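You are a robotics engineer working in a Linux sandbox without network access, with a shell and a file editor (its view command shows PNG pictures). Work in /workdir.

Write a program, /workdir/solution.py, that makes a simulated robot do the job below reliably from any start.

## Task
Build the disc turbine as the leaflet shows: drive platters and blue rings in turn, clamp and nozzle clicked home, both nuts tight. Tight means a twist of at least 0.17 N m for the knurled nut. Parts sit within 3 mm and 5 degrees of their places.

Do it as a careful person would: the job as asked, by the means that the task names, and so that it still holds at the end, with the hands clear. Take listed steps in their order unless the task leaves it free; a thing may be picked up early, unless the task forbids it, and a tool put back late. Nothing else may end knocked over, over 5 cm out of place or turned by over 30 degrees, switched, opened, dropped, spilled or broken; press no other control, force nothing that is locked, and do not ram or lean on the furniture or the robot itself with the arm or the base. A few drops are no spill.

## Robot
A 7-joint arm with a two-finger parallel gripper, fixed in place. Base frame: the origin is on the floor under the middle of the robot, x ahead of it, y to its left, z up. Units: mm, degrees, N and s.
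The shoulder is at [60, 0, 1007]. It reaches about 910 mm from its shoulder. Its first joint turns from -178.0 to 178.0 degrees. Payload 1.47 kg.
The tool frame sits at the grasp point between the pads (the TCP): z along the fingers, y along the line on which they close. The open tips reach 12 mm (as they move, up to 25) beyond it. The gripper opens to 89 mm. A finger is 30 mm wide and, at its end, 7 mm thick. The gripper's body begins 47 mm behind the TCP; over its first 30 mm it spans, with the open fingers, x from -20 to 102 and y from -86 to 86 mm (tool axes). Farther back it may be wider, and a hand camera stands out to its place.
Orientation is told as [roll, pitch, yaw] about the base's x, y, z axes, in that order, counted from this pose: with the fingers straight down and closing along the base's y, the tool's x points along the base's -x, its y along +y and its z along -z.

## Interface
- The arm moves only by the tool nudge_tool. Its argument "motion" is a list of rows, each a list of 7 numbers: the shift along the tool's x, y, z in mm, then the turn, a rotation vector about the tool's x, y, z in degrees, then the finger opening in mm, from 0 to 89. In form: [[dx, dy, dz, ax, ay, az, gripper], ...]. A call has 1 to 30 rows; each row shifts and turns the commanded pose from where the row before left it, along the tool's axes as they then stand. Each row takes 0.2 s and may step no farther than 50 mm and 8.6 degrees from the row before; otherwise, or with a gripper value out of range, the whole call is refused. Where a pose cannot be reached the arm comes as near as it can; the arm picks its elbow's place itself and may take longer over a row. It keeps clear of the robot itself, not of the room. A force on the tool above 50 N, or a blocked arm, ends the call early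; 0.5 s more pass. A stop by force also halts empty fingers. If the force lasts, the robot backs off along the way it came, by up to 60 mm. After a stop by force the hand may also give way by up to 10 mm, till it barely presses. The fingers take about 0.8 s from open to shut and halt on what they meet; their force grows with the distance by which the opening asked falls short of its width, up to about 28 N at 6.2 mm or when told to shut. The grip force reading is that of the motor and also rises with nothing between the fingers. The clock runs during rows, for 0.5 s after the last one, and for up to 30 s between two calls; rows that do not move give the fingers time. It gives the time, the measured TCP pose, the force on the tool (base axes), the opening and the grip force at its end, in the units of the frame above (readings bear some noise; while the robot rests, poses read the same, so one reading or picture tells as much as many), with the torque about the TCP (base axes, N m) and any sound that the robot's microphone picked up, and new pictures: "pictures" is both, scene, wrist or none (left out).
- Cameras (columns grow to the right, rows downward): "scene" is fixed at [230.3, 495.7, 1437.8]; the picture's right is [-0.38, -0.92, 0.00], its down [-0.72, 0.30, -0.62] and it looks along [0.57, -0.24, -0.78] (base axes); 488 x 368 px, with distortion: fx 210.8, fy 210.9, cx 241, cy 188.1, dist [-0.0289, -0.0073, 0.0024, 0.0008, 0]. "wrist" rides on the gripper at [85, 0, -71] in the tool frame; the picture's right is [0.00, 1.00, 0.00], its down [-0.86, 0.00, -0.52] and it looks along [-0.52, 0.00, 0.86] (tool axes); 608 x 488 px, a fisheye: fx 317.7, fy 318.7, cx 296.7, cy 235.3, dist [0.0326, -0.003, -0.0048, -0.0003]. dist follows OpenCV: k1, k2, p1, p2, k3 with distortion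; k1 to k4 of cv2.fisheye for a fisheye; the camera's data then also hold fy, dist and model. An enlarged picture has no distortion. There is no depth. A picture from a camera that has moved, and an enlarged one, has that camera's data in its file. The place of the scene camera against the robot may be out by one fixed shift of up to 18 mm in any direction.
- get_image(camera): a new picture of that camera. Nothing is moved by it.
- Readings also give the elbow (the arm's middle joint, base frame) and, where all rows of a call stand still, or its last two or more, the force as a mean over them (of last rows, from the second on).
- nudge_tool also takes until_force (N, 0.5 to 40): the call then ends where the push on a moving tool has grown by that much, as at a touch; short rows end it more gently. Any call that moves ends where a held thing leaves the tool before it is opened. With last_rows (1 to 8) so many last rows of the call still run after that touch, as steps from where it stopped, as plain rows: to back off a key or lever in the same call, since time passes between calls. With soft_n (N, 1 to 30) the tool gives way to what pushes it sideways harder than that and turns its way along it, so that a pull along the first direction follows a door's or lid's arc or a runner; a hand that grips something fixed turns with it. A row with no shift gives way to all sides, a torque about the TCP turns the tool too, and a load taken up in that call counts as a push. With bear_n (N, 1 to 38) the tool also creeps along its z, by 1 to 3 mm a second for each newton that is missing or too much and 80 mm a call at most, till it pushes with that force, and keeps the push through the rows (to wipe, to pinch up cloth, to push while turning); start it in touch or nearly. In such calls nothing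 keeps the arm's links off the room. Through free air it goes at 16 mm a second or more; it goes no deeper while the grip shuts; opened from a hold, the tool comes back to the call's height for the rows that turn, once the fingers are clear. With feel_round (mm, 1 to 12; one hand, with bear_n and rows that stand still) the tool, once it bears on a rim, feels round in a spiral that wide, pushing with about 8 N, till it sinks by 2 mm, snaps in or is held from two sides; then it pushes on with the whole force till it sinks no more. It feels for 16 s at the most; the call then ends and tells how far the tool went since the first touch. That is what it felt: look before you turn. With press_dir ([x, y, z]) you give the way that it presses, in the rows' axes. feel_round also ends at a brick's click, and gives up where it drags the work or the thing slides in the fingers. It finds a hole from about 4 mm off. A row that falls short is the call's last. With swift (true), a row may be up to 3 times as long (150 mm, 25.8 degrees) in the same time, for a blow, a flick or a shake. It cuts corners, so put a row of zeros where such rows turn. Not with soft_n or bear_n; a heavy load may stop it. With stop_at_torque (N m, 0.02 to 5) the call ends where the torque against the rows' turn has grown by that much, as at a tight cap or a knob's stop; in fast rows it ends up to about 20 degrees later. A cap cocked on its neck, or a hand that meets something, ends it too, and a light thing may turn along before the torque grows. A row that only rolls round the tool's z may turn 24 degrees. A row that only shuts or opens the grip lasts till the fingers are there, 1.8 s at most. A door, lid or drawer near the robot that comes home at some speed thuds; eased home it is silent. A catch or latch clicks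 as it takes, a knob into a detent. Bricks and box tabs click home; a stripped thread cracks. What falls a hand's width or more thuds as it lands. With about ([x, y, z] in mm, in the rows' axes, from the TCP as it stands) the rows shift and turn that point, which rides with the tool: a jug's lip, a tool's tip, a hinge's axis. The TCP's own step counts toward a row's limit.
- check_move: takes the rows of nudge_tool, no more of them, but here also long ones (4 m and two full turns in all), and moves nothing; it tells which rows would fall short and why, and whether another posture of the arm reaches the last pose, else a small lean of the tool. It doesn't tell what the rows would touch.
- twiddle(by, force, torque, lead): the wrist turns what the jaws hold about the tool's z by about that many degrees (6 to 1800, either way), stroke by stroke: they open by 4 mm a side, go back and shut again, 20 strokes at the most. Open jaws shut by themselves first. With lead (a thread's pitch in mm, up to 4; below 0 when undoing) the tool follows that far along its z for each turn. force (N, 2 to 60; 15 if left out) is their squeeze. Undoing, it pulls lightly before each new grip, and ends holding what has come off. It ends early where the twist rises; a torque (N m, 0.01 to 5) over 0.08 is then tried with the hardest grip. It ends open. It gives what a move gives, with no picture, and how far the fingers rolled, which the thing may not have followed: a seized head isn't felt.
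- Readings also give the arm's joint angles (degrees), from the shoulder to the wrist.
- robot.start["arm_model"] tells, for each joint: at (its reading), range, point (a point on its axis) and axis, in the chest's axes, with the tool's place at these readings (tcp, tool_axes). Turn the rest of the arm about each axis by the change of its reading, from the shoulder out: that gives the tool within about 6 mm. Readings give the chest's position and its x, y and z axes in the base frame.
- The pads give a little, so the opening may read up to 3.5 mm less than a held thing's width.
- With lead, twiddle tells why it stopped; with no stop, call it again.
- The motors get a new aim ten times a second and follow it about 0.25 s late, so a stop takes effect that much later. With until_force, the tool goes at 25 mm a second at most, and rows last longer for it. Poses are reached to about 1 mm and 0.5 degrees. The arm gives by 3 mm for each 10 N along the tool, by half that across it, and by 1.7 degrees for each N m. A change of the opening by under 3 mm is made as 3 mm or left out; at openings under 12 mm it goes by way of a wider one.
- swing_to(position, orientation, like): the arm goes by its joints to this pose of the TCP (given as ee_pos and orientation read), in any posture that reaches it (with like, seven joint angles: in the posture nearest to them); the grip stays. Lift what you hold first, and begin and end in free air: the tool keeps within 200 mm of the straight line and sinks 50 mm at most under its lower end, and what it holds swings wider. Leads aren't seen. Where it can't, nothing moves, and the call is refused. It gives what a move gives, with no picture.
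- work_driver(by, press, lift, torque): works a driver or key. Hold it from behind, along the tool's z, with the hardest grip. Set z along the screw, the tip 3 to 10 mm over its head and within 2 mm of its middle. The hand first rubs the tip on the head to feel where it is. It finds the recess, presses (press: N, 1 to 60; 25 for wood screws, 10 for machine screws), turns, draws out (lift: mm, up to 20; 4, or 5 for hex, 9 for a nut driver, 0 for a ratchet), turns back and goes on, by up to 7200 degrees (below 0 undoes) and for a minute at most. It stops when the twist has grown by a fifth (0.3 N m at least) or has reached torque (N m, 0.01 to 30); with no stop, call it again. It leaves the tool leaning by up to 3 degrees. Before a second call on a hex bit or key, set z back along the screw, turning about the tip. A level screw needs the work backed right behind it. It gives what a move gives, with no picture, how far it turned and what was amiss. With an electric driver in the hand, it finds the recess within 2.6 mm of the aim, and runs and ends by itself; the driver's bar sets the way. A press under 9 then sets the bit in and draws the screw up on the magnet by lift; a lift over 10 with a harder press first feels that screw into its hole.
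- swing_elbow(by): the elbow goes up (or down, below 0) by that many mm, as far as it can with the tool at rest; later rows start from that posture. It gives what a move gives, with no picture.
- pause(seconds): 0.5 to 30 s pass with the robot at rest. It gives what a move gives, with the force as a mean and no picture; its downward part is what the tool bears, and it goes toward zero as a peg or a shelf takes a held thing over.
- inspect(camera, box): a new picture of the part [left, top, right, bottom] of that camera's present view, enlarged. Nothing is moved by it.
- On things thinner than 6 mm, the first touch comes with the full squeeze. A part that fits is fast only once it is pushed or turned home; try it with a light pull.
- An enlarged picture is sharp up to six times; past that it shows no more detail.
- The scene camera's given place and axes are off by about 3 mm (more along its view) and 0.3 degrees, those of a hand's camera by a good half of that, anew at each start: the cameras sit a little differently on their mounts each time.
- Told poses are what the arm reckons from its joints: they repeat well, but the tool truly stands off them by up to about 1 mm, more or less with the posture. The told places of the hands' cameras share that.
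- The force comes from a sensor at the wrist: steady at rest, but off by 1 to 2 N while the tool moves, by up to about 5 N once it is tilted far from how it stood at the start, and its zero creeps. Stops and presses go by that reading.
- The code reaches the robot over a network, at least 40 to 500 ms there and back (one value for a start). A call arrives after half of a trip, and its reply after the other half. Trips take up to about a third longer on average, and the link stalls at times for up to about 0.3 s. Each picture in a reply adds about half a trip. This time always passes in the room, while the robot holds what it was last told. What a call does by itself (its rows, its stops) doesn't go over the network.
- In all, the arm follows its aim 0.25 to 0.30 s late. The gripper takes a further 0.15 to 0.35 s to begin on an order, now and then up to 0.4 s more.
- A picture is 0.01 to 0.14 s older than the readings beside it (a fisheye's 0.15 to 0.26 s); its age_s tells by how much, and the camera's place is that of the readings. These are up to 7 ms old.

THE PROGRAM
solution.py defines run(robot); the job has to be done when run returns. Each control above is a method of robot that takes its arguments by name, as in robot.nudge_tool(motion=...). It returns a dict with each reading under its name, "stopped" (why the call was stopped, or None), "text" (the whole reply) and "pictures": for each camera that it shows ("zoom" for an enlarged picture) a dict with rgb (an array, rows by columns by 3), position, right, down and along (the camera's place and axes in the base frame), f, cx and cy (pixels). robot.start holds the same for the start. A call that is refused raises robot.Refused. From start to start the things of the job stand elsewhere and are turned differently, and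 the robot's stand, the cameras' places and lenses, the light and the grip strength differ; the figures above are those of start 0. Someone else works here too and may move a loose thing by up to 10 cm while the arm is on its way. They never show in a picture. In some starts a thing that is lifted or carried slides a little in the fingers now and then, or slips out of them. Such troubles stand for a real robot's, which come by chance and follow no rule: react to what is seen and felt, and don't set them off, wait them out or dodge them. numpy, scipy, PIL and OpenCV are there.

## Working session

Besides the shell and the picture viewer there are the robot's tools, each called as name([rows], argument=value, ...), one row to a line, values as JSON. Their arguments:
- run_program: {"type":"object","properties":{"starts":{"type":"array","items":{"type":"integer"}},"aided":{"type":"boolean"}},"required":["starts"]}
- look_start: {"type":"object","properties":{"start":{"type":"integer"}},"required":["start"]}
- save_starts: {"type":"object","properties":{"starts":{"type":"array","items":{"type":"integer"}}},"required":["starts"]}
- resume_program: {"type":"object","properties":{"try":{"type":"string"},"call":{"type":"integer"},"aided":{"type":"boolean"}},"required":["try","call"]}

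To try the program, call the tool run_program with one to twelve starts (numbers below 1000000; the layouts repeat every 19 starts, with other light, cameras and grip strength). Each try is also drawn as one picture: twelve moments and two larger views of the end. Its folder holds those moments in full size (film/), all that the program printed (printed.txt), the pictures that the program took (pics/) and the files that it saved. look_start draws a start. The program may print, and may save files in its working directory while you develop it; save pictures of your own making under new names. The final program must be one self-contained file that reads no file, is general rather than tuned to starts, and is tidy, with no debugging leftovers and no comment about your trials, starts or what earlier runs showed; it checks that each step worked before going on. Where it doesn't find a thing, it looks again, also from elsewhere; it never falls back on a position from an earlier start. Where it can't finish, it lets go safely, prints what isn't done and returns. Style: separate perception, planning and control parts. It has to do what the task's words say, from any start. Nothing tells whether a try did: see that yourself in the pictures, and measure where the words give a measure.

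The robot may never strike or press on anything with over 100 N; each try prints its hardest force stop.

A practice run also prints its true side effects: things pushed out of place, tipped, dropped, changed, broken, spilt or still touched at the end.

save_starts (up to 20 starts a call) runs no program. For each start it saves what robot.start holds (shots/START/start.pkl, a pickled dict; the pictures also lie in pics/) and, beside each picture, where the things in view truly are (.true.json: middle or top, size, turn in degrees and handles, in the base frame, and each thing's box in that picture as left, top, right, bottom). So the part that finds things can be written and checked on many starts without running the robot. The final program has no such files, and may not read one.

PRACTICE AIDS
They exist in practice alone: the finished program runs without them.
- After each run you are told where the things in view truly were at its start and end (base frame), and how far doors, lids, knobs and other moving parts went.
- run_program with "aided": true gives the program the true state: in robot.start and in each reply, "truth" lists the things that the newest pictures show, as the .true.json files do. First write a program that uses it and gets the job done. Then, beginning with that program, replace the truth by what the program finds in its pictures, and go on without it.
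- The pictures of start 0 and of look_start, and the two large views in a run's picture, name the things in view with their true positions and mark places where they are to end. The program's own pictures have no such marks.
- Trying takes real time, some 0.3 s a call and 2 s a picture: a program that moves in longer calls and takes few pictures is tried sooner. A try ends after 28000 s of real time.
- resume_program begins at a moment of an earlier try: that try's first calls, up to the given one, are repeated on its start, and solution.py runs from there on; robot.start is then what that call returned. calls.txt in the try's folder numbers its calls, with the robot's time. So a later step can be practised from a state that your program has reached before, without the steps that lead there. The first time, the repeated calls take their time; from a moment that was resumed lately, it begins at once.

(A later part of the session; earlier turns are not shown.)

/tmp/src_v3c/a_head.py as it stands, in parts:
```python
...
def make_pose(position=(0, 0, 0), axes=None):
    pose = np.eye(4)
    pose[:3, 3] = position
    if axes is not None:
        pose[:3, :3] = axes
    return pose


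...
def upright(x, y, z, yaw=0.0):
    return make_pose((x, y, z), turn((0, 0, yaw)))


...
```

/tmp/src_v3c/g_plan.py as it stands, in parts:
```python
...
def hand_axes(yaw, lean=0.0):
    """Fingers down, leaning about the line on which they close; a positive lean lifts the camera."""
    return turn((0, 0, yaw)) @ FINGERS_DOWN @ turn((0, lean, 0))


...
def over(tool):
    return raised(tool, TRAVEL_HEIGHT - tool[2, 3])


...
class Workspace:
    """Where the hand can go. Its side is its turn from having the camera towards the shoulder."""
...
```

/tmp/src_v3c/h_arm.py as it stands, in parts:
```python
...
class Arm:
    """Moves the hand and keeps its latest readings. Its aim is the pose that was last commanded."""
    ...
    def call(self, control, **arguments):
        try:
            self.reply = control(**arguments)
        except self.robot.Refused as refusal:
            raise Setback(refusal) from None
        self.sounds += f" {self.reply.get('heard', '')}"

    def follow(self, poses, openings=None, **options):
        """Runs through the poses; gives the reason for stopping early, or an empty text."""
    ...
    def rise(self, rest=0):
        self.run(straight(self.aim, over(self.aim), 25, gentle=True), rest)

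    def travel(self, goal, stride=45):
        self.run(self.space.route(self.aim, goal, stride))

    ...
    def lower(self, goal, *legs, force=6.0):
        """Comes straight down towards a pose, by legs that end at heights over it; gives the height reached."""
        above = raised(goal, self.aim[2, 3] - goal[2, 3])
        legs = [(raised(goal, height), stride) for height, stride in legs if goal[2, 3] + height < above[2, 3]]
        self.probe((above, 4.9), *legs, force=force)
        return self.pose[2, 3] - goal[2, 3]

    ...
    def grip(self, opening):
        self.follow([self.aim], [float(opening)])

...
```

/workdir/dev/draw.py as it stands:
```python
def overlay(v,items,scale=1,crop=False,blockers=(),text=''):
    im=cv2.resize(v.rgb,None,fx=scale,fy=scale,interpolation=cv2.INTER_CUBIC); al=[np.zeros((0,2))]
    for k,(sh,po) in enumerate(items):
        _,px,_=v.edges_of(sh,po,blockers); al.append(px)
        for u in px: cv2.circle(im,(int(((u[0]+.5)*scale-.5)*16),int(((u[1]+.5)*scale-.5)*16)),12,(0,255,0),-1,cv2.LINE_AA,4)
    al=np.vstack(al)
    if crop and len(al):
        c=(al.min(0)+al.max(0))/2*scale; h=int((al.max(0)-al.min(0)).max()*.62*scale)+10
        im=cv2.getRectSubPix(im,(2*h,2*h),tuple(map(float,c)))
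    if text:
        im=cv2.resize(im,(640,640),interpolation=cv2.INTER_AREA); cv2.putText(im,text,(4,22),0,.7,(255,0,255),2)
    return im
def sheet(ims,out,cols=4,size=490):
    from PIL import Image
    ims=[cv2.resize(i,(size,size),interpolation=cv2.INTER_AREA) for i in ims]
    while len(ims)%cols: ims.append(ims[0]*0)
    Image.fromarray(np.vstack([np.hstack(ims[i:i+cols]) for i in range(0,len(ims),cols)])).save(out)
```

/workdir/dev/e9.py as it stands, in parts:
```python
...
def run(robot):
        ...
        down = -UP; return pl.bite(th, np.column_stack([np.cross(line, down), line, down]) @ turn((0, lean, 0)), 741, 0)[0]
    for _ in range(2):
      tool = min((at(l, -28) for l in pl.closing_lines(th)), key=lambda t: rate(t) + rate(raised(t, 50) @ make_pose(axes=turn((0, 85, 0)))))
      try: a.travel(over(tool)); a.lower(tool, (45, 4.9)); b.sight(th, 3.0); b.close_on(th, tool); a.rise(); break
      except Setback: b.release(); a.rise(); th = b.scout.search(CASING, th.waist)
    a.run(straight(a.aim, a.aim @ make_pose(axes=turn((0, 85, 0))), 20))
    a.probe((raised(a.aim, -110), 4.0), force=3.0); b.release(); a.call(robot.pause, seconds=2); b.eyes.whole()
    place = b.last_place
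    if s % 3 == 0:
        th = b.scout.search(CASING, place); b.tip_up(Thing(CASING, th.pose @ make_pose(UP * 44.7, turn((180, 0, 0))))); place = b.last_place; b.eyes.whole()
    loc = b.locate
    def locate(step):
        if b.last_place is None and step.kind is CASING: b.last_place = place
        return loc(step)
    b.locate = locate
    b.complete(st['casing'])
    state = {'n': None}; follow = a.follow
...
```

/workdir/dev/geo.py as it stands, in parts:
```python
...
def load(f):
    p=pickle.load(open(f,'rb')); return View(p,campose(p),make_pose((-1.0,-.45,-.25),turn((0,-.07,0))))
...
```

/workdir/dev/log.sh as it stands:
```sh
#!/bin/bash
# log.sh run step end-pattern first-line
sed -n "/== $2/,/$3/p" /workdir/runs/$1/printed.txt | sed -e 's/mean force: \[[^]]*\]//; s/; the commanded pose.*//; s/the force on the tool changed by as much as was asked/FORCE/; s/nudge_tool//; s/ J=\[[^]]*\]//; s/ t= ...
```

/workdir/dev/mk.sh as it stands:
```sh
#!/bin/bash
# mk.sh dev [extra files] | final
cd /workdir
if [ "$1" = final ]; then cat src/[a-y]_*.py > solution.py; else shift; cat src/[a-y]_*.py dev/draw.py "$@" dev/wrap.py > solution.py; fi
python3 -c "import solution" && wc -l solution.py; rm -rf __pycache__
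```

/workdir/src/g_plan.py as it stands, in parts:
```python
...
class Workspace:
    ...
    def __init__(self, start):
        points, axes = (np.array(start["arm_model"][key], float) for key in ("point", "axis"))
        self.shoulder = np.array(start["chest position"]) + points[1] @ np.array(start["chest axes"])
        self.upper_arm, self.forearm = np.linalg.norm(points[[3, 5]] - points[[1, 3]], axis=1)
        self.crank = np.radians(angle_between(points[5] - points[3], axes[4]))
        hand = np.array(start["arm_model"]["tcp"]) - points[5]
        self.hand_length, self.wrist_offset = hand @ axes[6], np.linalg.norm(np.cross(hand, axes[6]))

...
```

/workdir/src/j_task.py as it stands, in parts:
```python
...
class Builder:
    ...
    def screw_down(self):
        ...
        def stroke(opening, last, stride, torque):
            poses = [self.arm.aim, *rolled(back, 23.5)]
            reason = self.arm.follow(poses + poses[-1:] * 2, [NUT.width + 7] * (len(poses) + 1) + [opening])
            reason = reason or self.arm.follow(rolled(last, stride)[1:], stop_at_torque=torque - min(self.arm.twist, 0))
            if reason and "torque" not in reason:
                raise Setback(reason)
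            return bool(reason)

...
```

```bash
cd /workdir; W=175 dev/log.sh 021_start206 "nut 2" "built" | sed 's/the torque grew by the amount asked/TORQUE/; s/stop_at_torque/sat/' | tail -18; cat > dev/e10.py <<'E'


def run(robot):
    space = Workspace(_START); a = Arm(robot, space)
    for x, y, z, yaw in ((449.0, 238.8, 842.9, -15), (385.7, 156.0, 842.9, -9)):
        tool = make_pose((x, y, z), hand_axes(yaw)); a.opening = 35.0
        a.travel(over(tool)); a.lower(tool, (0, 4)); a.call(robot.pause, seconds=0.5); a.grip(0); a.call(robot.pause, seconds=0.5)
        for k in range(30):
            a.follow([a.aim @ upright(0, 0, 0, 1.5 if k < 10 else 3)])
            if a.twist > 0.33: break
        a.call(robot.pause, seconds=2)
        a.grip(35); a.rise()
E
python3 - <<'E'
import pickle
s=pickle.load(open('/workdir/runs/021_start206/log.pkl','rb'))[0][2]
open('/workdir/dev/e10.py','a').write('_START = '+repr({k:s[k] for k in ('arm_model','chest position','chest axes')})+'\n')
E
dev/mk.sh dev dev/e10.py; tail -3 runs/021_start206/calls.txt | cut -c1-150
```

```text
#412 {12,'sat': 0.09} p=[449.3,238.9,843.4] o=[-0.1,0.0,63.9] F=[1.2,-2.8,0.7] T=[-0.01,-0.02,-0.02] w=23.0 
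#413 {16} p=[448.8,238.6,843.1] o=[-0.2,0.0,-15.6] F=[-1.5,-2.4,1.2] T=[0.01,0.03,0.0] w=22.7 
#414 {12,'sat': 0.07} p=[448.6,238.7,843.0] o=[-0.3,-0.1,-20.1] F=[-1.2,-0.8,0.7] T=[0.06,0.0,0.02] w=22.7 stopped in row 2: TORQUE
#415 {5} p=[449.0,238.4,843.3] o=[-0.1,-0.1,-16.0] F=[-0.9,-2.7,1.0] T=[0.05,0.04,-0.05] w=22.7 
#416 {30,'sat': 0.33} p=[449.0,239.6,843.3] o=[0.0,0.1,-73.8] F=[0.1,-0.2,0.6] T=[0.07,0.01,0.04] w=23.0 
#417 {7} p=[448.7,238.6,843.2] o=[-0.1,-0.1,-15.8] F=[-0.2,-0.7,0.6] T=[0.04,-0.01,-0.04] w=22.7 
#418 {12,'sat': 0.11} p=[449.2,239.0,843.3] o=[0.0,0.1,-82.5] F=[-0.2,-1.2,0.8] T=[0.08,0.03,0.02] w=22.7 stopped in row 5: TORQUE
#419 {7} p=[448.4,238.6,843.7] o=[-0.1,-0.1,-15.9] F=[-1.0,-2.7,1.1] T=[-0.02,0.01,-0.06] w=22.7 
#420 {30,'sat': 0.33} p=[448.9,239.7,843.4] o=[0.2,0.0,-73.2] F=[0.3,0.2,0.5] T=[0.05,-0.01,0.07] w=23.0 
#421 {7} p=[448.0,238.5,843.2] o=[-0.1,0.0,-15.4] F=[-1.4,-2.2,1.1] T=[0.04,0.02,-0.03] w=23.0 
#422 {12,'sat': 0.1} p=[448.7,238.7,843.2] o=[-0.1,0.0,-32.1] F=[0.4,-1.5,0.6] T=[0.07,-0.09,0.0] w=23.0 stopped in row 3: TORQUE
#423 {5} p=[448.5,238.6,843.2] o=[0.0,0.0,-15.7] F=[-0.6,-1.3,0.7] T=[0.09,0.02,0.0] w=23.0 
#424 {30,'sat': 0.27} p=[448.8,238.7,843.2] o=[-0.3,0.0,-25.3] F=[-0.2,-0.7,0.6] T=[0.02,-0.03,-0.01] w=22.7 stopped in row 6: TORQUE
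#425 {1} p=[448.9,238.7,843.3] o=[-0.3,-0.1,-25.3] F=[-0.1,-0.1,0.8] T=[0.04,-0.02,-0.01] w=34.9 
#426 {6} p=[448.8,239.0,879.6] o=[-0.3,-0.1,-25.3] F=[-0.3,-0.2,0.6] T=[0.06,-0.05,-0.01] w=34.9 
 fit nut score 0.75 at [448.81 238.36 806.51] yaw 52.1 tilt 0.8 change [-0.49 0.49 -6.83 -0.59 0.49 -0. ]
 error [-0.57 0.38 0.17] 0.8
The turbine is built.
2139 solution.py
426 1244.6 s nudge_tool
427 1245.1 s inspect
428 1247.5 s nudge_tool
```

resume_program(try="021_start206", call=428, aided=true)

```text
start 206: the program ran to its end; ended at 1359 s after 76 calls; force stops 0; side effects: none; picture: runs/022_start206/film.png
truly, at the start (base frame, mm): turbine base middle [417.0, 197.0, 779.0], turned 52.0 degrees; rotor hub middle [457.0, 519.0, 759.0], turned -96.0 degrees; drive platter middle [194.0, 328.0, 762.0], turned -45.0 degrees; spacer ring middle [497.0, 119.0, 760.0], turned -50.0 degrees; drive platter middle [290.0, 293.0, 762.0], turned -45.0 degrees; spacer ring middle [542.0, 156.0, 760.0], turned -50.0 degrees; drive platter middle [255.0, 388.0, 762.0], turned -45.0 degrees; spacer ring middle [586.0, 192.0, 760.0], turned -50.0 degrees; drive platter middle [351.0, 353.0, 762.0], turned -45.0 degrees; spacer ring middle [631.0, 229.0, 760.0], turned -50.0 degrees; drive platter middle [316.0, 449.0, 762.0], turned -45.0 degrees; turbine casing middle [576.0, 9.0, 762.0], turned 37.0 degrees; turbine cover middle [718.0, 78.0, 751.0], turned -37.0 degrees; platter clamp middle [617.0, 332.0, 745.0], turned -123.0 degrees; air nozzle middle [561.0, 406.0, 756.0], turned -134.0 degrees; knurled nut middle [501.0, 398.0, 750.0], turned -62.0 degrees
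truly, at the end (base frame, mm): turbine base middle [417.0, 197.0, 779.0], turned 52.0 degrees; rotor hub middle [417.0, 197.0, 778.0], turned -119.0 degrees; turbine casing middle [425.0, 191.0, 777.0], turned 52.0 degrees; turbine cover middle [417.0, 197.0, 811.0], turned 52.0 degrees; platter clamp middle [417.0, 197.0, 793.0], turned -131.0 degrees; air nozzle middle [457.0, 165.0, 808.0], turned -126.0 degrees; knurled nut middle [385.0, 156.0, 816.0], turned -149.0 degrees; knurled nut middle [449.0, 238.0, 816.0], turned -11.0 degrees; ring holder middle [582.0, 189.0, 751.0], turned -50.0 degrees; platter holder middle [288.0, 356.0, 753.0], turned -45.0 degrees; pack cover middle [762.0, -30.0, 744.0], turned 45.0 degrees
 0.4] T=[0.03, 0.15, 0.03] w=23.0 g=26.9 J=[39, -9, -14, 149, -3, 40, -68] mean force: [0.09, -0.49, 0.54]
#75 r6 nudge_tool {'motion': 1} t=1356.9 p=[385.6, 155.9, 842.9] o=[-0.1, 0.2, -83.8] F=[0.1, -0.3, 0.4] T=[0.07, 0.01, -0.01] w=35.3 g=0.0 J=[39, -9, -14, 149, -3, 40, -68] mean force: [0.06, -0.23, 0.49]
#76 r1 nudge_tool {'motion': 4} t=1358.7 p=[386.0, 155.9, 880.3] o=[-0.1, 0.2, -83.7] F=[-0.2, -0.3, 0.1] T=[0.07, -0.03, -0.02] w=35.3 g=0.0 J=[39, -14, -13, 147, -4, 47, -68] 
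                                                                                                                                                                                                                                                                                                                                                                                                                                                                                                                                                                                                                                                                                                                                                                                                                                                                                                                                                                                                                                                                                                                                                                                                                                                                                                                                                                                                                                                                                                                                                                                                                                                                                                                                                                                                                                                                                                                                                                                                                                                                       real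 530 calls 77
```

```bash
cd /workdir; sed -e 's/mean force.*//; s/ J=\[[^]]*\]//; s/nudge_tool//' -e "s/'motion': //; s/, /,/g" runs/022_start206/printed.txt | cut -c1-150
```

```text
#1 r2  {6} t=1249.8 p=[449.4,238.6,879.7] o=[0.0,0.1,-14.9] F=[-0.2,0.0,0.8] T=[0.02,-0.04,-0.01] w=34.9 g=0.2 
#2 r3  {11,'until_force': 6.0} t=1253.1 p=[449.4,238.8,842.9] o=[-0.1,0.1,-14.9] F=[-0.1,0.2,0.4] T=[-0.01,-0.03,-0.01] w=34.9 g=0.1 
   lower [0.4 0.  0. ]
#3 r1 pause {'seconds': 0.5} t=1254.6 p=[449.3,238.8,843.1] o=[0.0,0.1,-14.9] F=[-0.2,0.1,0.5] T=[0.0,-0.03,-0.01] w=34.9 g=0.0 
#4 r5  {1} t=1256.2 p=[449.2,238.3,843.1] o=[0.0,0.1,-15.0] F=[-0.6,-1.8,0.6] T=[0.09,0.02,-0.03] w=23.0 g=26.5 
#5 r10 pause {'seconds': 0.5} t=1257.8 p=[449.2,238.3,843.1] o=[0.0,0.1,-15.0] F=[-0.7,-2.3,0.5] T=[0.05,-0.03,-0.02] w=23.0 g=26.8 
#6 r7  {1} t=1259.0 p=[449.2,238.3,843.1] o=[0.0,0.1,-16.2] F=[-0.1,-1.4,0.6] T=[0.06,-0.02,0.05] w=23.0 g=26.9 
#7 r8  {1} t=1260.3 p=[449.2,238.3,843.1] o=[0.0,0.1,-17.8] F=[0.0,-0.4,0.5] T=[0.06,0.01,0.01] w=22.7 g=27.1 
#8 r8  {1} t=1261.5 p=[449.2,238.3,843.1] o=[0.0,0.1,-19.3] F=[-0.1,-0.7,0.5] T=[0.09,-0.03,0.03] w=22.7 g=27.0 
#9 r8  {1} t=1262.8 p=[449.2,238.3,843.1] o=[0.0,0.1,-20.8] F=[-0.1,-0.3,0.4] T=[0.03,-0.03,0.1] w=22.7 g=26.5 
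#10 r8  {1} t=1264.0 p=[449.2,238.3,843.1] o=[0.0,0.1,-22.1] F=[0.0,-0.1,0.5] T=[0.02,-0.03,0.16] w=22.3 g=26.7 
#11 r8  {1} t=1265.2 p=[449.2,238.3,843.1] o=[0.0,0.1,-23.4] F=[-0.5,-0.6,0.5] T=[0.05,-0.02,0.17] w=22.7 g=26.7 
#12 r8  {1} t=1266.5 p=[449.1,238.3,843.1] o=[0.0,0.1,-24.9] F=[0.0,-0.1,0.7] T=[0.01,0.0,0.22] w=22.7 g=27.0 
#13 r8  {1} t=1267.8 p=[449.1,238.4,843.1] o=[0.0,0.1,-26.4] F=[-0.2,-0.1,0.5] T=[0.06,-0.03,0.22] w=22.7 g=27.2 
#14 r8  {1} t=1269.0 p=[449.1,238.4,843.1] o=[0.0,0.1,-27.8] F=[-0.4,-0.2,0.7] T=[0.08,-0.1,0.23] w=22.7 g=26.8 
#15 r6  {1} t=1270.3 p=[449.0,238.4,843.0] o=[0.0,0.1,-29.6] F=[-0.3,-0.2,0.4] T=[0.04,-0.03,0.2] w=23.0 g=26.8 
#16 r7  {1} t=1271.5 p=[449.0,238.5,843.0] o=[0.0,0.1,-32.4] F=[-0.2,0.0,0.6] T=[0.05,-0.05,0.16] w=23.0 g=27.2 
#17 r6  {1} t=1272.7 p=[449.0,238.5,843.0] o=[0.0,0.1,-35.5] F=[-0.2,0.0,0.5] T=[0.02,-0.02,0.19] w=23.0 g=26.9 
#18 r7  {1} t=1274.0 p=[449.0,238.5,843.0] o=[0.0,0.1,-38.5] F=[-0.1,0.0,0.5] T=[0.0,-0.01,0.16] w=23.0 g=26.9 
#19 r7  {1} t=1275.3 p=[449.0,238.6,843.0] o=[0.0,0.2,-41.6] F=[0.0,0.0,0.4] T=[0.02,0.0,0.13] w=23.0 g=27.3 
#20 r5  {1} t=1276.5 p=[449.0,238.6,843.0] o=[0.0,0.2,-44.5] F=[0.3,-0.2,0.4] T=[0.07,0.0,0.08] w=23.0 g=27.0 
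#21 r5  {1} t=1277.8 p=[449.0,238.6,843.0] o=[0.1,0.2,-47.7] F=[-0.2,-0.2,0.5] T=[0.01,0.05,0.04] w=23.0 g=27.2 
#22 r5  {1} t=1279.0 p=[449.0,238.6,843.0] o=[0.1,0.2,-50.6] F=[-0.1,0.0,0.5] T=[0.01,0.0,0.03] w=22.7 g=26.4 
#23 r6  {1} t=1280.3 p=[448.9,238.8,843.0] o=[0.1,0.2,-53.8] F=[-0.1,0.2,0.5] T=[0.02,-0.01,0.14] w=22.3 g=26.9 
#24 r6  {1} t=1281.6 p=[448.9,238.9,843.0] o=[0.1,0.2,-56.3] F=[-0.2,-0.3,0.6] T=[0.08,0.0,0.2] w=22.7 g=26.6 
#25 r6  {1} t=1282.8 p=[448.9,239.0,843.0] o=[0.1,0.2,-59.2] F=[-0.3,-0.1,0.4] T=[0.03,-0.04,0.26] w=22.7 g=26.7 
#26 r6  {1} t=1284.1 p=[448.9,239.1,843.0] o=[0.1,0.3,-62.2] F=[-0.5,-0.2,1.2] T=[0.01,0.04,0.21] w=23.0 g=27.2 
#27 r6  {1} t=1285.3 p=[448.9,239.2,842.9] o=[0.1,0.3,-65.3] F=[0.0,0.0,0.5] T=[0.05,-0.02,0.17] w=23.0 g=27.3 
#28 r5  {1} t=1286.6 p=[449.0,239.6,843.0] o=[-0.2,0.0,-68.5] F=[-0.1,0.1,0.5] T=[0.03,-0.03,0.17] w=23.0 g=26.6 
#29 r5  {1} t=1287.8 p=[449.0,239.5,843.0] o=[-0.1,0.0,-71.6] F=[2.1,2.1,0.6] T=[0.05,0.0,0.11] w=23.0 g=26.8 
#30 r6  {1} t=1289.1 p=[449.1,239.3,843.0] o=[-0.1,0.1,-74.8] F=[0.3,0.4,0.8] T=[0.01,-0.04,0.1] w=23.0 g=26.3 
#31 r8  {1} t=1290.3 p=[449.2,239.4,843.0] o=[0.0,0.1,-77.5] F=[0.1,-0.1,0.5] T=[0.04,0.01,0.06] w=23.0 g=26.4 
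#32 r7  {1} t=1291.6 p=[449.2,239.4,843.0] o=[-0.1,0.1,-80.8] F=[0.3,0.0,0.6] T=[0.05,-0.04,-0.02] w=22.7 g=27.0 
#33 r8  {1} t=1293.0 p=[449.2,239.4,843.0] o=[0.0,0.2,-83.6] F=[2.1,2.0,0.6] T=[0.05,-0.01,0.09] w=22.7 g=26.5 
#34 r9  {1} t=1294.2 p=[449.3,239.3,843.0] o=[0.1,0.2,-86.6] F=[0.5,0.2,0.4] T=[0.04,-0.03,0.19] w=22.7 g=26.6 
#35 r8  {1} t=1295.5 p=[449.3,239.3,843.0] o=[0.1,0.3,-89.3] F=[2.0,2.0,0.7] T=[0.05,-0.04,0.25] w=22.7 g=27.1 
#36 r19 pause {'seconds': 2} t=1298.6 p=[449.3,239.4,843.0] o=[0.0,0.0,-89.6] F=[1.7,2.3,0.6] T=[0.07,-0.1,0.14] w=22.7 g=26.6 
#37 r7  {1} t=1300.3 p=[449.2,238.9,842.8] o=[0.0,0.0,-89.6] F=[0.0,-0.1,0.6] T=[0.05,-0.01,-0.01] w=34.9 g=0.1 
#38 r2  {4} t=1302.1 p=[448.9,238.8,880.2] o=[0.1,0.1,-89.6] F=[0.1,-0.1,0.4] T=[0.05,0.01,-0.01] w=34.9 g=0.0 
#39 r3  {15} t=1306.2 p=[385.8,155.5,879.7] o=[0.1,0.1,-8.9] F=[-0.1,0.0,0.6] T=[0.03,-0.01,-0.01] w=34.9 g=0.1 
#40 r2  {11,'until_force': 6.0} t=1309.5 p=[386.3,155.9,842.9] o=[0.1,0.1,-8.9] F=[-0.1,-0.2,0.3] T=[0.06,-0.01,0.0] w=34.9 g=0.1 
   lower [ 0.6 -0.1  0. ]
#41 r1 pause {'seconds': 0.5} t=1311.0 p=[386.4,155.9,843.2] o=[0.1,0.1,-8.9] F=[-0.1,-0.1,0.5] T=[0.04,-0.02,0.0] w=34.9 g=0.1 
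#42 r5  {1} t=1312.9 p=[386.4,156.1,843.2] o=[0.1,0.1,-8.9] F=[0.2,0.9,0.7] T=[0.05,0.0,0.0] w=22.3 g=26.8 
#43 r10 pause {'seconds': 0.5} t=1314.4 p=[386.4,156.1,843.2] o=[0.1,0.1,-8.9] F=[0.6,1.2,0.5] T=[0.07,-0.05,-0.01] w=22.3 g=26.4 
#44 r7  {1} t=1315.6 p=[386.3,156.1,843.2] o=[0.1,0.1,-10.1] F=[-0.2,0.1,0.6] T=[0.06,-0.03,0.13] w=22.7 g=26.5 
#45 r8  {1} t=1316.8 p=[386.3,156.1,843.2] o=[0.1,0.1,-11.4] F=[-0.3,-0.4,0.8] T=[0.01,-0.01,0.19] w=22.7 g=27.2 
#46 r9  {1} t=1318.1 p=[386.2,156.1,843.2] o=[0.1,0.1,-12.9] F=[-0.1,-0.2,0.4] T=[0.05,-0.03,0.22] w=22.7 g=27.2 
#47 r7  {1} t=1319.3 p=[386.2,156.1,843.2] o=[0.1,0.1,-14.4] F=[0.0,-0.1,0.8] T=[0.08,0.0,0.22] w=22.7 g=27.1 
#48 r7  {1} t=1320.6 p=[386.1,156.1,843.2] o=[0.1,0.1,-15.9] F=[-0.1,-0.1,0.6] T=[0.06,0.0,0.19] w=23.0 g=27.0 
#49 r7  {1} t=1321.9 p=[386.1,156.1,843.2] o=[0.1,0.1,-17.7] F=[-0.1,0.0,0.6] T=[0.04,-0.01,0.23] w=23.0 g=27.4 
#50 r7  {1} t=1323.2 p=[386.0,156.1,843.2] o=[0.1,0.1,-19.0] F=[-0.5,-0.5,0.6] T=[0.04,-0.05,0.2] w=23.0 g=27.0 
#51 r7  {1} t=1324.5 p=[386.0,156.1,843.2] o=[0.1,0.1,-20.5] F=[-0.4,-0.4,0.6] T=[0.05,-0.04,0.19] w=23.0 g=27.2 
#52 r7  {1} t=1325.7 p=[385.9,156.1,843.2] o=[0.1,0.1,-22.1] F=[-0.1,-0.4,0.8] T=[0.03,0.0,0.2] w=23.0 g=26.7 
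#53 r8  {1} t=1326.9 p=[385.9,156.1,843.2] o=[0.1,0.1,-23.5] F=[0.1,-0.3,0.8] T=[0.04,0.0,0.18] w=23.0 g=27.3 
#54 r9  {1} t=1328.3 p=[385.8,156.1,843.2] o=[0.1,0.1,-26.7] F=[-0.3,-0.2,0.7] T=[0.05,-0.02,0.15] w=23.0 g=26.6 
#55 r8  {1} t=1329.5 p=[385.8,156.1,843.2] o=[0.1,0.1,-29.6] F=[-0.2,-0.1,0.7] T=[0.06,-0.04,0.1] w=23.0 g=26.1 
#56 r8  {1} t=1330.8 p=[385.8,156.0,843.2] o=[0.1,0.1,-32.7] F=[0.2,0.0,0.6] T=[0.05,-0.02,0.08] w=23.0 g=26.3 
#57 r8  {1} t=1332.0 p=[385.8,156.1,843.2] o=[0.2,0.1,-35.7] F=[-0.2,-0.2,0.6] T=[0.06,-0.03,0.05] w=23.0 g=27.0 
#58 r8  {1} t=1333.3 p=[385.6,156.1,843.0] o=[0.1,0.1,-38.6] F=[-0.2,-0.3,0.8] T=[0.05,0.0,0.04] w=22.7 g=27.7 
#59 r8  {1} t=1334.5 p=[385.5,156.2,843.0] o=[0.1,0.1,-41.6] F=[-0.3,-0.2,0.7] T=[0.05,0.02,0.12] w=22.3 g=26.8 
#60 r9  {1} t=1335.7 p=[385.8,155.9,843.0] o=[0.1,0.1,-44.6] F=[0.1,-0.1,0.5] T=[0.04,0.0,0.21] w=22.7 g=26.6 
#61 r8  {1} t=1337.0 p=[385.8,155.8,843.0] o=[0.1,0.1,-47.3] F=[0.1,-0.3,0.6] T=[0.07,-0.01,0.23] w=22.7 g=26.7 
#62 r7  {1} t=1338.2 p=[385.8,155.8,843.0] o=[0.1,0.1,-50.6] F=[0.1,-0.2,0.7] T=[0.04,0.02,0.2] w=23.0 g=26.9 
#63 r7  {1} t=1339.5 p=[385.7,155.9,843.0] o=[0.1,0.1,-53.6] F=[-0.3,-0.3,0.9] T=[0.05,-0.01,0.18] w=23.0 g=27.1 
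#64 r7  {1} t=1340.7 p=[385.6,156.0,842.9] o=[0.1,0.1,-56.5] F=[0.3,-0.2,0.4] T=[0.09,-0.03,0.15] w=23.0 g=26.8 
#65 r7  {1} t=1342.0 p=[385.6,156.0,842.9] o=[0.1,0.2,-59.5] F=[-0.2,-0.4,0.6] T=[0.08,-0.02,0.13] w=23.0 g=27.0 
#66 r8  {1} t=1343.2 p=[385.7,155.9,842.9] o=[0.1,0.2,-62.9] F=[0.0,-0.2,0.4] T=[0.03,-0.02,0.1] w=23.0 g=26.5 
#67 r9  {1} t=1344.5 p=[385.6,155.9,842.9] o=[0.0,0.2,-66.0] F=[0.2,-0.3,0.5] T=[0.06,0.0,0.06] w=23.0 g=26.8 
#68 r7  {1} t=1345.8 p=[385.6,155.9,842.9] o=[0.0,0.2,-68.7] F=[0.1,-0.1,0.3] T=[0.05,0.01,0.0] w=22.7 g=27.0 
#69 r9  {1} t=1347.2 p=[385.5,156.1,842.9] o=[0.0,0.2,-71.6] F=[-0.2,-0.4,0.6] T=[0.08,-0.02,0.11] w=22.7 g=27.1 
#70 r8  {1} t=1348.5 p=[385.6,156.1,842.9] o=[0.0,0.2,-74.6] F=[-2.3,0.5,1.3] T=[0.09,0.02,0.17] w=22.7 g=27.0 
#71 r9  {1} t=1349.7 p=[385.6,155.9,842.9] o=[-0.1,0.2,-77.4] F=[-0.6,-0.5,0.6] T=[0.09,0.0,0.22] w=22.7 g=26.7 
#72 r8  {1} t=1351.0 p=[385.6,155.9,842.9] o=[-0.1,0.2,-80.4] F=[0.1,-0.4,0.5] T=[0.07,-0.01,0.21] w=23.0 g=26.4 
#73 r7  {1} t=1352.2 p=[385.5,155.9,842.9] o=[-0.1,0.2,-83.6] F=[0.0,-0.3,0.5] T=[0.03,-0.01,0.18] w=23.0 g=26.8 
#74 r16 pause {'seconds': 2} t=1355.2 p=[385.5,155.9,842.9] o=[-0.1,0.2,-83.8] F=[0.7,-0.4,0.4] T=[0.03,0.15,0.03] w=23.0 g=26.9 
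#75 r6  {1} t=1356.9 p=[385.6,155.9,842.9] o=[-0.1,0.2,-83.8] F=[0.1,-0.3,0.4] T=[0.07,0.01,-0.01] w=35.3 g=0.0 
#76 r1  {4} t=1358.7 p=[386.0,155.9,880.3] o=[-0.1,0.2,-83.7] F=[-0.2,-0.3,0.1] T=[0.07,-0.03,-0.02] w=35.3 g=0.0 
                                                                                                                                                      
```

```bash
cd /workdir; for d in runs/01[5-9]* runs/02[01]*; do echo -n "${d#runs/}:$(grep -o 'w=\(2[23]\|1[34]\|79\|80\)\.[0-9] g=[0-9.]*' $d/printed.txt | sed 's/.*g=//' | sort -n | tail -3 | head -1) "; done; echo; sed -i 's/    if s % 3 == 0:/    if s == 54:/' dev/e9.py; dev/mk.sh dev dev/e9.py; S9=54 timeout 550 python3 dev/smoke.py 016_start47 2>&1 | tail -4 | cut -c1-200
```

```text
015_start43:0.1 015_start44:0.0 015_start45:28.0 015_start46:0.0 015_start47: 015_start48:0.0 016_start114: 016_start115: 016_start119: 016_start120: 016_start121: 016_start122: 016_start123: 016_start43: 016_start45: 016_start46: 016_start47: 016_start49: 017_start114:28.3 017_start115:0.0 017_start119:28.4 017_start120:28.3 017_start121:28.3 017_start122:0.0 017_start123:25.3 017_start43:28.3 017_start45:28.2 017_start46:0.0 017_start47:28.3 017_start49:28.5 018_start191:28.5 018_start198:0.0 018_start200:28.4 018_start201:28.3 018_start202:28.3 018_start204:28.2 019_start53:0.0 019_start54:0.1 019_start55:0.1 019_start56:0.0 020_start53:25.8 020_start54:27.6 020_start55:28.4 020_start56:28.1 021_start203:25.4 021_start205:26.3 021_start206:27.3 021_start207:28.4 021_start208:28.2 021_start217:28.3 
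2178 solution.py
#152 r0 nudge_tool {'motion': 7} t=0.0 p=[338.5, 342.7, 880.0] o=[0.0, 0.0, -38.5] F=[0.0, 0.0, 0.0] T=[0.0, 0.0, 0.0] w=42.0 g=0.1 J=[0, 0, 0, 110, 0, 70, -91] 
#153 r0 inspect
   error [0. 0. 0.] 0.0
                                                                                                                                                                                                        
```

run_program(starts=[53,54,55,56], aided=true)

```text
start 53: the program ran to its end; ended at 356 s after 99 calls; force stops 0; side effects: none; picture: runs/023_start53/film.png
truly, at the start (base frame, mm): turbine base middle [620.0, 188.0, 779.0], turned -74.0 degrees; rotor hub middle [508.0, 154.0, 759.0], turned 0.0 degrees; drive platter middle [498.0, 428.0, 762.0], turned -91.0 degrees; spacer ring middle [437.0, 32.0, 760.0], turned -90.0 degrees; drive platter middle [540.0, 336.0, 762.0], turned -91.0 degrees; spacer ring middle [495.0, 32.0, 760.0], turned -90.0 degrees; drive platter middle [584.0, 428.0, 762.0], turned -91.0 degrees; spacer ring middle [553.0, 32.0, 760.0], turned -90.0 degrees; drive platter middle [626.0, 335.0, 762.0], turned -91.0 degrees; spacer ring middle [611.0, 32.0, 760.0], turned -90.0 degrees; drive platter middle [670.0, 427.0, 762.0], turned -91.0 degrees; turbine casing middle [456.0, -95.0, 762.0], turned 146.0 degrees; turbine cover middle [708.0, -107.0, 751.0], turned -104.0 degrees; platter clamp middle [748.0, 18.0, 745.0], turned 169.0 degrees; air nozzle middle [498.0, 232.0, 756.0], turned 133.0 degrees; knurled nut middle [434.0, 171.0, 750.0], turned 163.0 degrees
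truly, at the end (base frame, mm): turbine base middle [620.0, 188.0, 779.0], turned -74.0 degrees; rotor hub middle [508.0, 154.0, 759.0], turned 0.0 degrees; drive platter middle [498.0, 428.0, 762.0], turned -91.0 degrees; spacer ring middle [437.0, 32.0, 760.0], turned -90.0 degrees; drive platter middle [540.0, 336.0, 762.0], turned -91.0 degrees; spacer ring middle [495.0, 32.0, 760.0], turned -90.0 degrees; drive platter middle [584.0, 428.0, 762.0], turned -91.0 degrees; spacer ring middle [553.0, 32.0, 760.0], turned -90.0 degrees; drive platter middle [626.0, 335.0, 762.0], turned -91.0 degrees; drive platter middle [670.0, 427.0, 762.0], turned -91.0 degrees; turbine casing middle [468.0, -165.0, 780.0], turned -168.0 degrees; turbine cover middle [708.0, -107.0, 751.0], turned -104.0 degrees; platter clamp middle [748.0, 18.0, 745.0], turned 169.0 degrees; knurled nut middle [434.0, 171.0, 750.0], turned 163.0 degrees; knurled nut middle [442.0, 124.0, 750.0], turned 175.0 degrees; red rag middle [524.0, 660.0, 761.0], its own corners [[479.0, 740.0, 744.0], [455.0, 657.0, 741.0], [589.0, 609.0, 741.0], [499.0, 736.0, 741.0]], 23% lying open
    ~~~~~~~~~^^^^^^^^^^^^
  File "solution.py", line 1741, in complete
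    self.fetch(step)
    ~~~~~~~~~~^^^^^^
  File "solution.py", line 1774, in fetch
    thing = self.locate(step)
  File "solution.py", line 2081, in locate
    return loc(step)
  File "solution.py", line 1796, in locate
    thing = self.scout.search(step.kind, self.last_place)
  File "solution.py", line 1706, in search
    raise Defeat(f"the {kind.name} was not found")
<run_path>.Defeat: the casing was not found

                                                                                                                                                                                                                                                                                                                                                                                                                                                                                                                                                                                                                                                                                                                                                                                                                                                                                                                                                                                                                                                                                                                                                                                                                                                                                                                                                                                                                                                                                                                                                                                                                                                                                                                                                                                                                                                                                                                                                                                                                                                              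         real 2124 calls 100

start 54: the program ran to its end; ended at 593 s after 136 calls; force stops 0; side effects: turbine casing on the floor; picture: runs/023_start54/film.png
truly, at the start (base frame, mm): turbine base middle [417.0, 197.0, 779.0], turned 52.0 degrees; rotor hub middle [457.0, 519.0, 759.0], turned -96.0 degrees; drive platter middle [194.0, 328.0, 762.0], turned -45.0 degrees; spacer ring middle [497.0, 119.0, 760.0], turned -50.0 degrees; drive platter middle [290.0, 293.0, 762.0], turned -45.0 degrees; spacer ring middle [542.0, 156.0, 760.0], turned -50.0 degrees; drive platter middle [255.0, 388.0, 762.0], turned -45.0 degrees; spacer ring middle [586.0, 192.0, 760.0], turned -50.0 degrees; drive platter middle [351.0, 353.0, 762.0], turned -45.0 degrees; spacer ring middle [631.0, 229.0, 760.0], turned -50.0 degrees; drive platter middle [316.0, 449.0, 762.0], turned -45.0 degrees; turbine casing middle [576.0, 9.0, 762.0], turned 37.0 degrees; turbine cover middle [718.0, 78.0, 751.0], turned -37.0 degrees; platter clamp middle [617.0, 332.0, 745.0], turned -123.0 degrees; air nozzle middle [561.0, 406.0, 756.0], turned -134.0 degrees; knurled nut middle [501.0, 398.0, 750.0], turned -62.0 degrees
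truly, at the end (base frame, mm): turbine base middle [417.0, 197.0, 779.0], turned 52.0 degrees; rotor hub middle [457.0, 519.0, 759.0], turned -96.0 degrees; drive platter middle [194.0, 328.0, 762.0], turned -45.0 degrees; spacer ring middle [497.0, 119.0, 760.0], turned -50.0 degrees; drive platter middle [290.0, 293.0, 762.0], turned -45.0 degrees; spacer ring middle [542.0, 156.0, 760.0], turned -50.0 degrees; drive platter middle [255.0, 388.0, 762.0], turned -45.0 degrees; spacer ring middle [586.0, 192.0, 760.0], turned -50.0 degrees; drive platter middle [351.0, 353.0, 762.0], turned -45.0 degrees; spacer ring middle [631.0, 229.0, 760.0], turned -50.0 degrees; drive platter middle [316.0, 449.0, 762.0], turned -45.0 degrees; turbine cover middle [718.0, 78.0, 751.0], turned -37.0 degrees; platter clamp middle [617.0, 332.0, 745.0], turned -123.0 degrees; knurled nut middle [501.0, 398.0, 750.0], turned -62.0 degrees; knurled nut middle [785.0, 238.0, 750.0], turned -43.0 degrees; pack cover middle [762.0, -30.0, 744.0], turned 45.0 degrees
    ~~~~~~~~~^^^^^^^^^^^^
  File "solution.py", line 1741, in complete
    self.fetch(step)
    ~~~~~~~~~~^^^^^^
  File "solution.py", line 1774, in fetch
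    thing = self.locate(step)
  File "solution.py", line 2081, in locate
    return loc(step)
  File "solution.py", line 1796, in locate
    thing = self.scout.search(step.kind, self.last_place)
  File "solution.py", line 1706, in search
    raise Defeat(f"the {kind.name} was not found")
<run_path>.Defeat: the casing was not found

                                                                                                                                                                                                                                                                                                                                                                                                                                                                                                                                                                                                                                                                                                                                                                                                                                                                                                                                                                                                                                                                                                                                                                                                                                                                                                                                                                                                                                                                                                                                                                                                                                                                                                                                                                                                                                                                                                                                                                                                                                                                       real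 2958 calls 137

start 55: the program ran to its end; ended at 503 s after 124 calls; force stops 0; side effects: turbine casing on the floor; picture: runs/023_start55/film.png
truly, at the start (base frame, mm): turbine base middle [527.0, 218.0, 779.0], turned -47.0 degrees; rotor hub middle [453.0, 86.0, 759.0], turned -125.0 degrees; drive platter middle [333.0, 359.0, 762.0], turned -44.0 degrees; spacer ring middle [534.0, 13.0, 760.0], turned -45.0 degrees; drive platter middle [429.0, 327.0, 762.0], turned -44.0 degrees; spacer ring middle [575.0, 54.0, 760.0], turned -45.0 degrees; drive platter middle [393.0, 422.0, 762.0], turned -44.0 degrees; spacer ring middle [616.0, 95.0, 760.0], turned -45.0 degrees; drive platter middle [489.0, 389.0, 762.0], turned -44.0 degrees; spacer ring middle [657.0, 136.0, 760.0], turned -45.0 degrees; drive platter middle [452.0, 484.0, 762.0], turned -44.0 degrees; turbine casing middle [655.0, -79.0, 762.0], turned -129.0 degrees; turbine cover middle [765.0, 83.0, 751.0], turned 142.0 degrees; platter clamp middle [712.0, 16.0, 745.0], turned 37.0 degrees; air nozzle middle [708.0, 222.0, 756.0], turned 108.0 degrees; knurled nut middle [643.0, 260.0, 750.0], turned -55.0 degrees
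truly, at the end (base frame, mm): rotor hub middle [453.0, 86.0, 759.0], turned -125.0 degrees; spacer ring middle [534.0, 13.0, 760.0], turned -45.0 degrees; turbine casing middle [279.0, -143.0, 22.0], turned 32.0 degrees; turbine cover middle [765.0, 83.0, 751.0], turned 142.0 degrees; ring holder middle [612.0, 91.0, 751.0], turned -45.0 degrees; pack cover middle [797.0, -66.0, 744.0], turned 45.0 degrees
    ~~~~~~~~~^^^^^^^^^^^^
  File "solution.py", line 1741, in complete
    self.fetch(step)
    ~~~~~~~~~~^^^^^^
  File "solution.py", line 1774, in fetch
    thing = self.locate(step)
  File "solution.py", line 2081, in locate
    return loc(step)
  File "solution.py", line 1796, in locate
    thing = self.scout.search(step.kind, self.last_place)
  File "solution.py", line 1706, in search
    raise Defeat(f"the {kind.name} was not found")
<run_path>.Defeat: the casing was not found

                                                                                                                                                                                                                                                                                                                                                                                                                                                                                                                                                                                                                                                                                                                                                                                                                                                                                                                                                                                                                                                                                                                                                                                                                                                                                                                                                                                                                                                                                                                                                       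                                                                                                                                                                                                                                                                                                                                                                                                                                                                                                                real 2791 calls 125

start 56: the program ran to its end; ended at 1026 s after 248 calls; force stops 0; side effects: none; picture: runs/023_start56/film.png
truly, at the start (base frame, mm): turbine base middle [486.0, 401.0, 779.0], turned -52.0 degrees; rotor hub middle [490.0, 139.0, 759.0], turned -42.0 degrees; drive platter middle [237.0, 492.0, 762.0], turned -46.0 degrees; spacer ring middle [551.0, 231.0, 760.0], turned -39.0 degrees; drive platter middle [331.0, 455.0, 762.0], turned -46.0 degrees; spacer ring middle [587.0, 276.0, 760.0], turned -39.0 degrees; drive platter middle [299.0, 552.0, 762.0], turned -46.0 degrees; spacer ring middle [624.0, 321.0, 760.0], turned -39.0 degrees; drive platter middle [393.0, 515.0, 762.0], turned -46.0 degrees; spacer ring middle [660.0, 366.0, 760.0], turned -39.0 degrees; drive platter middle [361.0, 611.0, 762.0], turned -46.0 degrees; turbine casing middle [625.0, 124.0, 762.0], turned -60.0 degrees; turbine cover middle [761.0, 285.0, 751.0], turned -139.0 degrees; platter clamp middle [402.0, 188.0, 745.0], turned -154.0 degrees; air nozzle middle [444.0, 298.0, 756.0], turned 28.0 degrees; knurled nut middle [400.0, 286.0, 750.0], turned -66.0 degrees
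truly, at the end (base frame, mm): turbine base middle [486.0, 401.0, 779.0], turned -52.0 degrees; rotor hub middle [490.0, 139.0, 759.0], turned -42.0 degrees; drive platter middle [237.0, 492.0, 762.0], turned -46.0 degrees; spacer ring middle [549.0, 232.0, 760.0], turned -39.0 degrees; drive platter middle [331.0, 455.0, 762.0], turned -46.0 degrees; spacer ring middle [587.0, 276.0, 760.0], turned -39.0 degrees; drive platter middle [299.0, 552.0, 762.0], turned -46.0 degrees; spacer ring middle [623.0, 321.0, 760.0], turned -39.0 degrees; drive platter middle [393.0, 515.0, 762.0], turned -46.0 degrees; spacer ring middle [660.0, 366.0, 760.0], turned -39.0 degrees; drive platter middle [361.0, 611.0, 762.0], turned -46.0 degrees; turbine casing middle [479.0, 396.0, 777.0], turned -52.0 degrees; turbine cover middle [486.0, 401.0, 811.0], turned 128.0 degrees; platter clamp middle [402.0, 188.0, 745.0], turned -154.0 degrees; air nozzle middle [469.0, 223.0, 747.0], turned -116.0 degrees; knurled nut middle [400.0, 286.0, 750.0], turned -66.0 degrees
41, -29, 77, 9, 78, 136] mean force: [-0.27, -0.88, 0.32]
#247 r2 nudge_tool {'motion': 10} t=1025.9 p=[481.8, 398.5, 899.1] o=[-0.2, 0.1, 108.3] F=[0.0, -0.4, 0.4] T=[0.07, 0.01, -0.01] w=41.7 g=0.0 J=[64, 26, -24, 96, 12, 60, 108] mean force: [0.03, -0.48, 0.31]
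#248 r2 inspect
       truth turbine cover [486, 401, 811, 0] y128.0
     fit cover score 0.64 at [485.49 401.97 799.48] yaw 128.2 tilt 0.2 change [  0.09   0.16 -14.36   0.11   0.18   0.02]
   error [ 0.05  0.18 -0.36] 0.2
                                                                                                                                                                                                                                                                                                                                                                                                                                                                                                                                                                                                                                                                                                                                                                                                                                                                                                                                                                                                                                                                                                                                                                                                                                                                                                                                                                                                                                                                                                                                                                                                                                                                                                                                                                                                                                                                                                                                                                                                                                                                       real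 3258 calls 249
```

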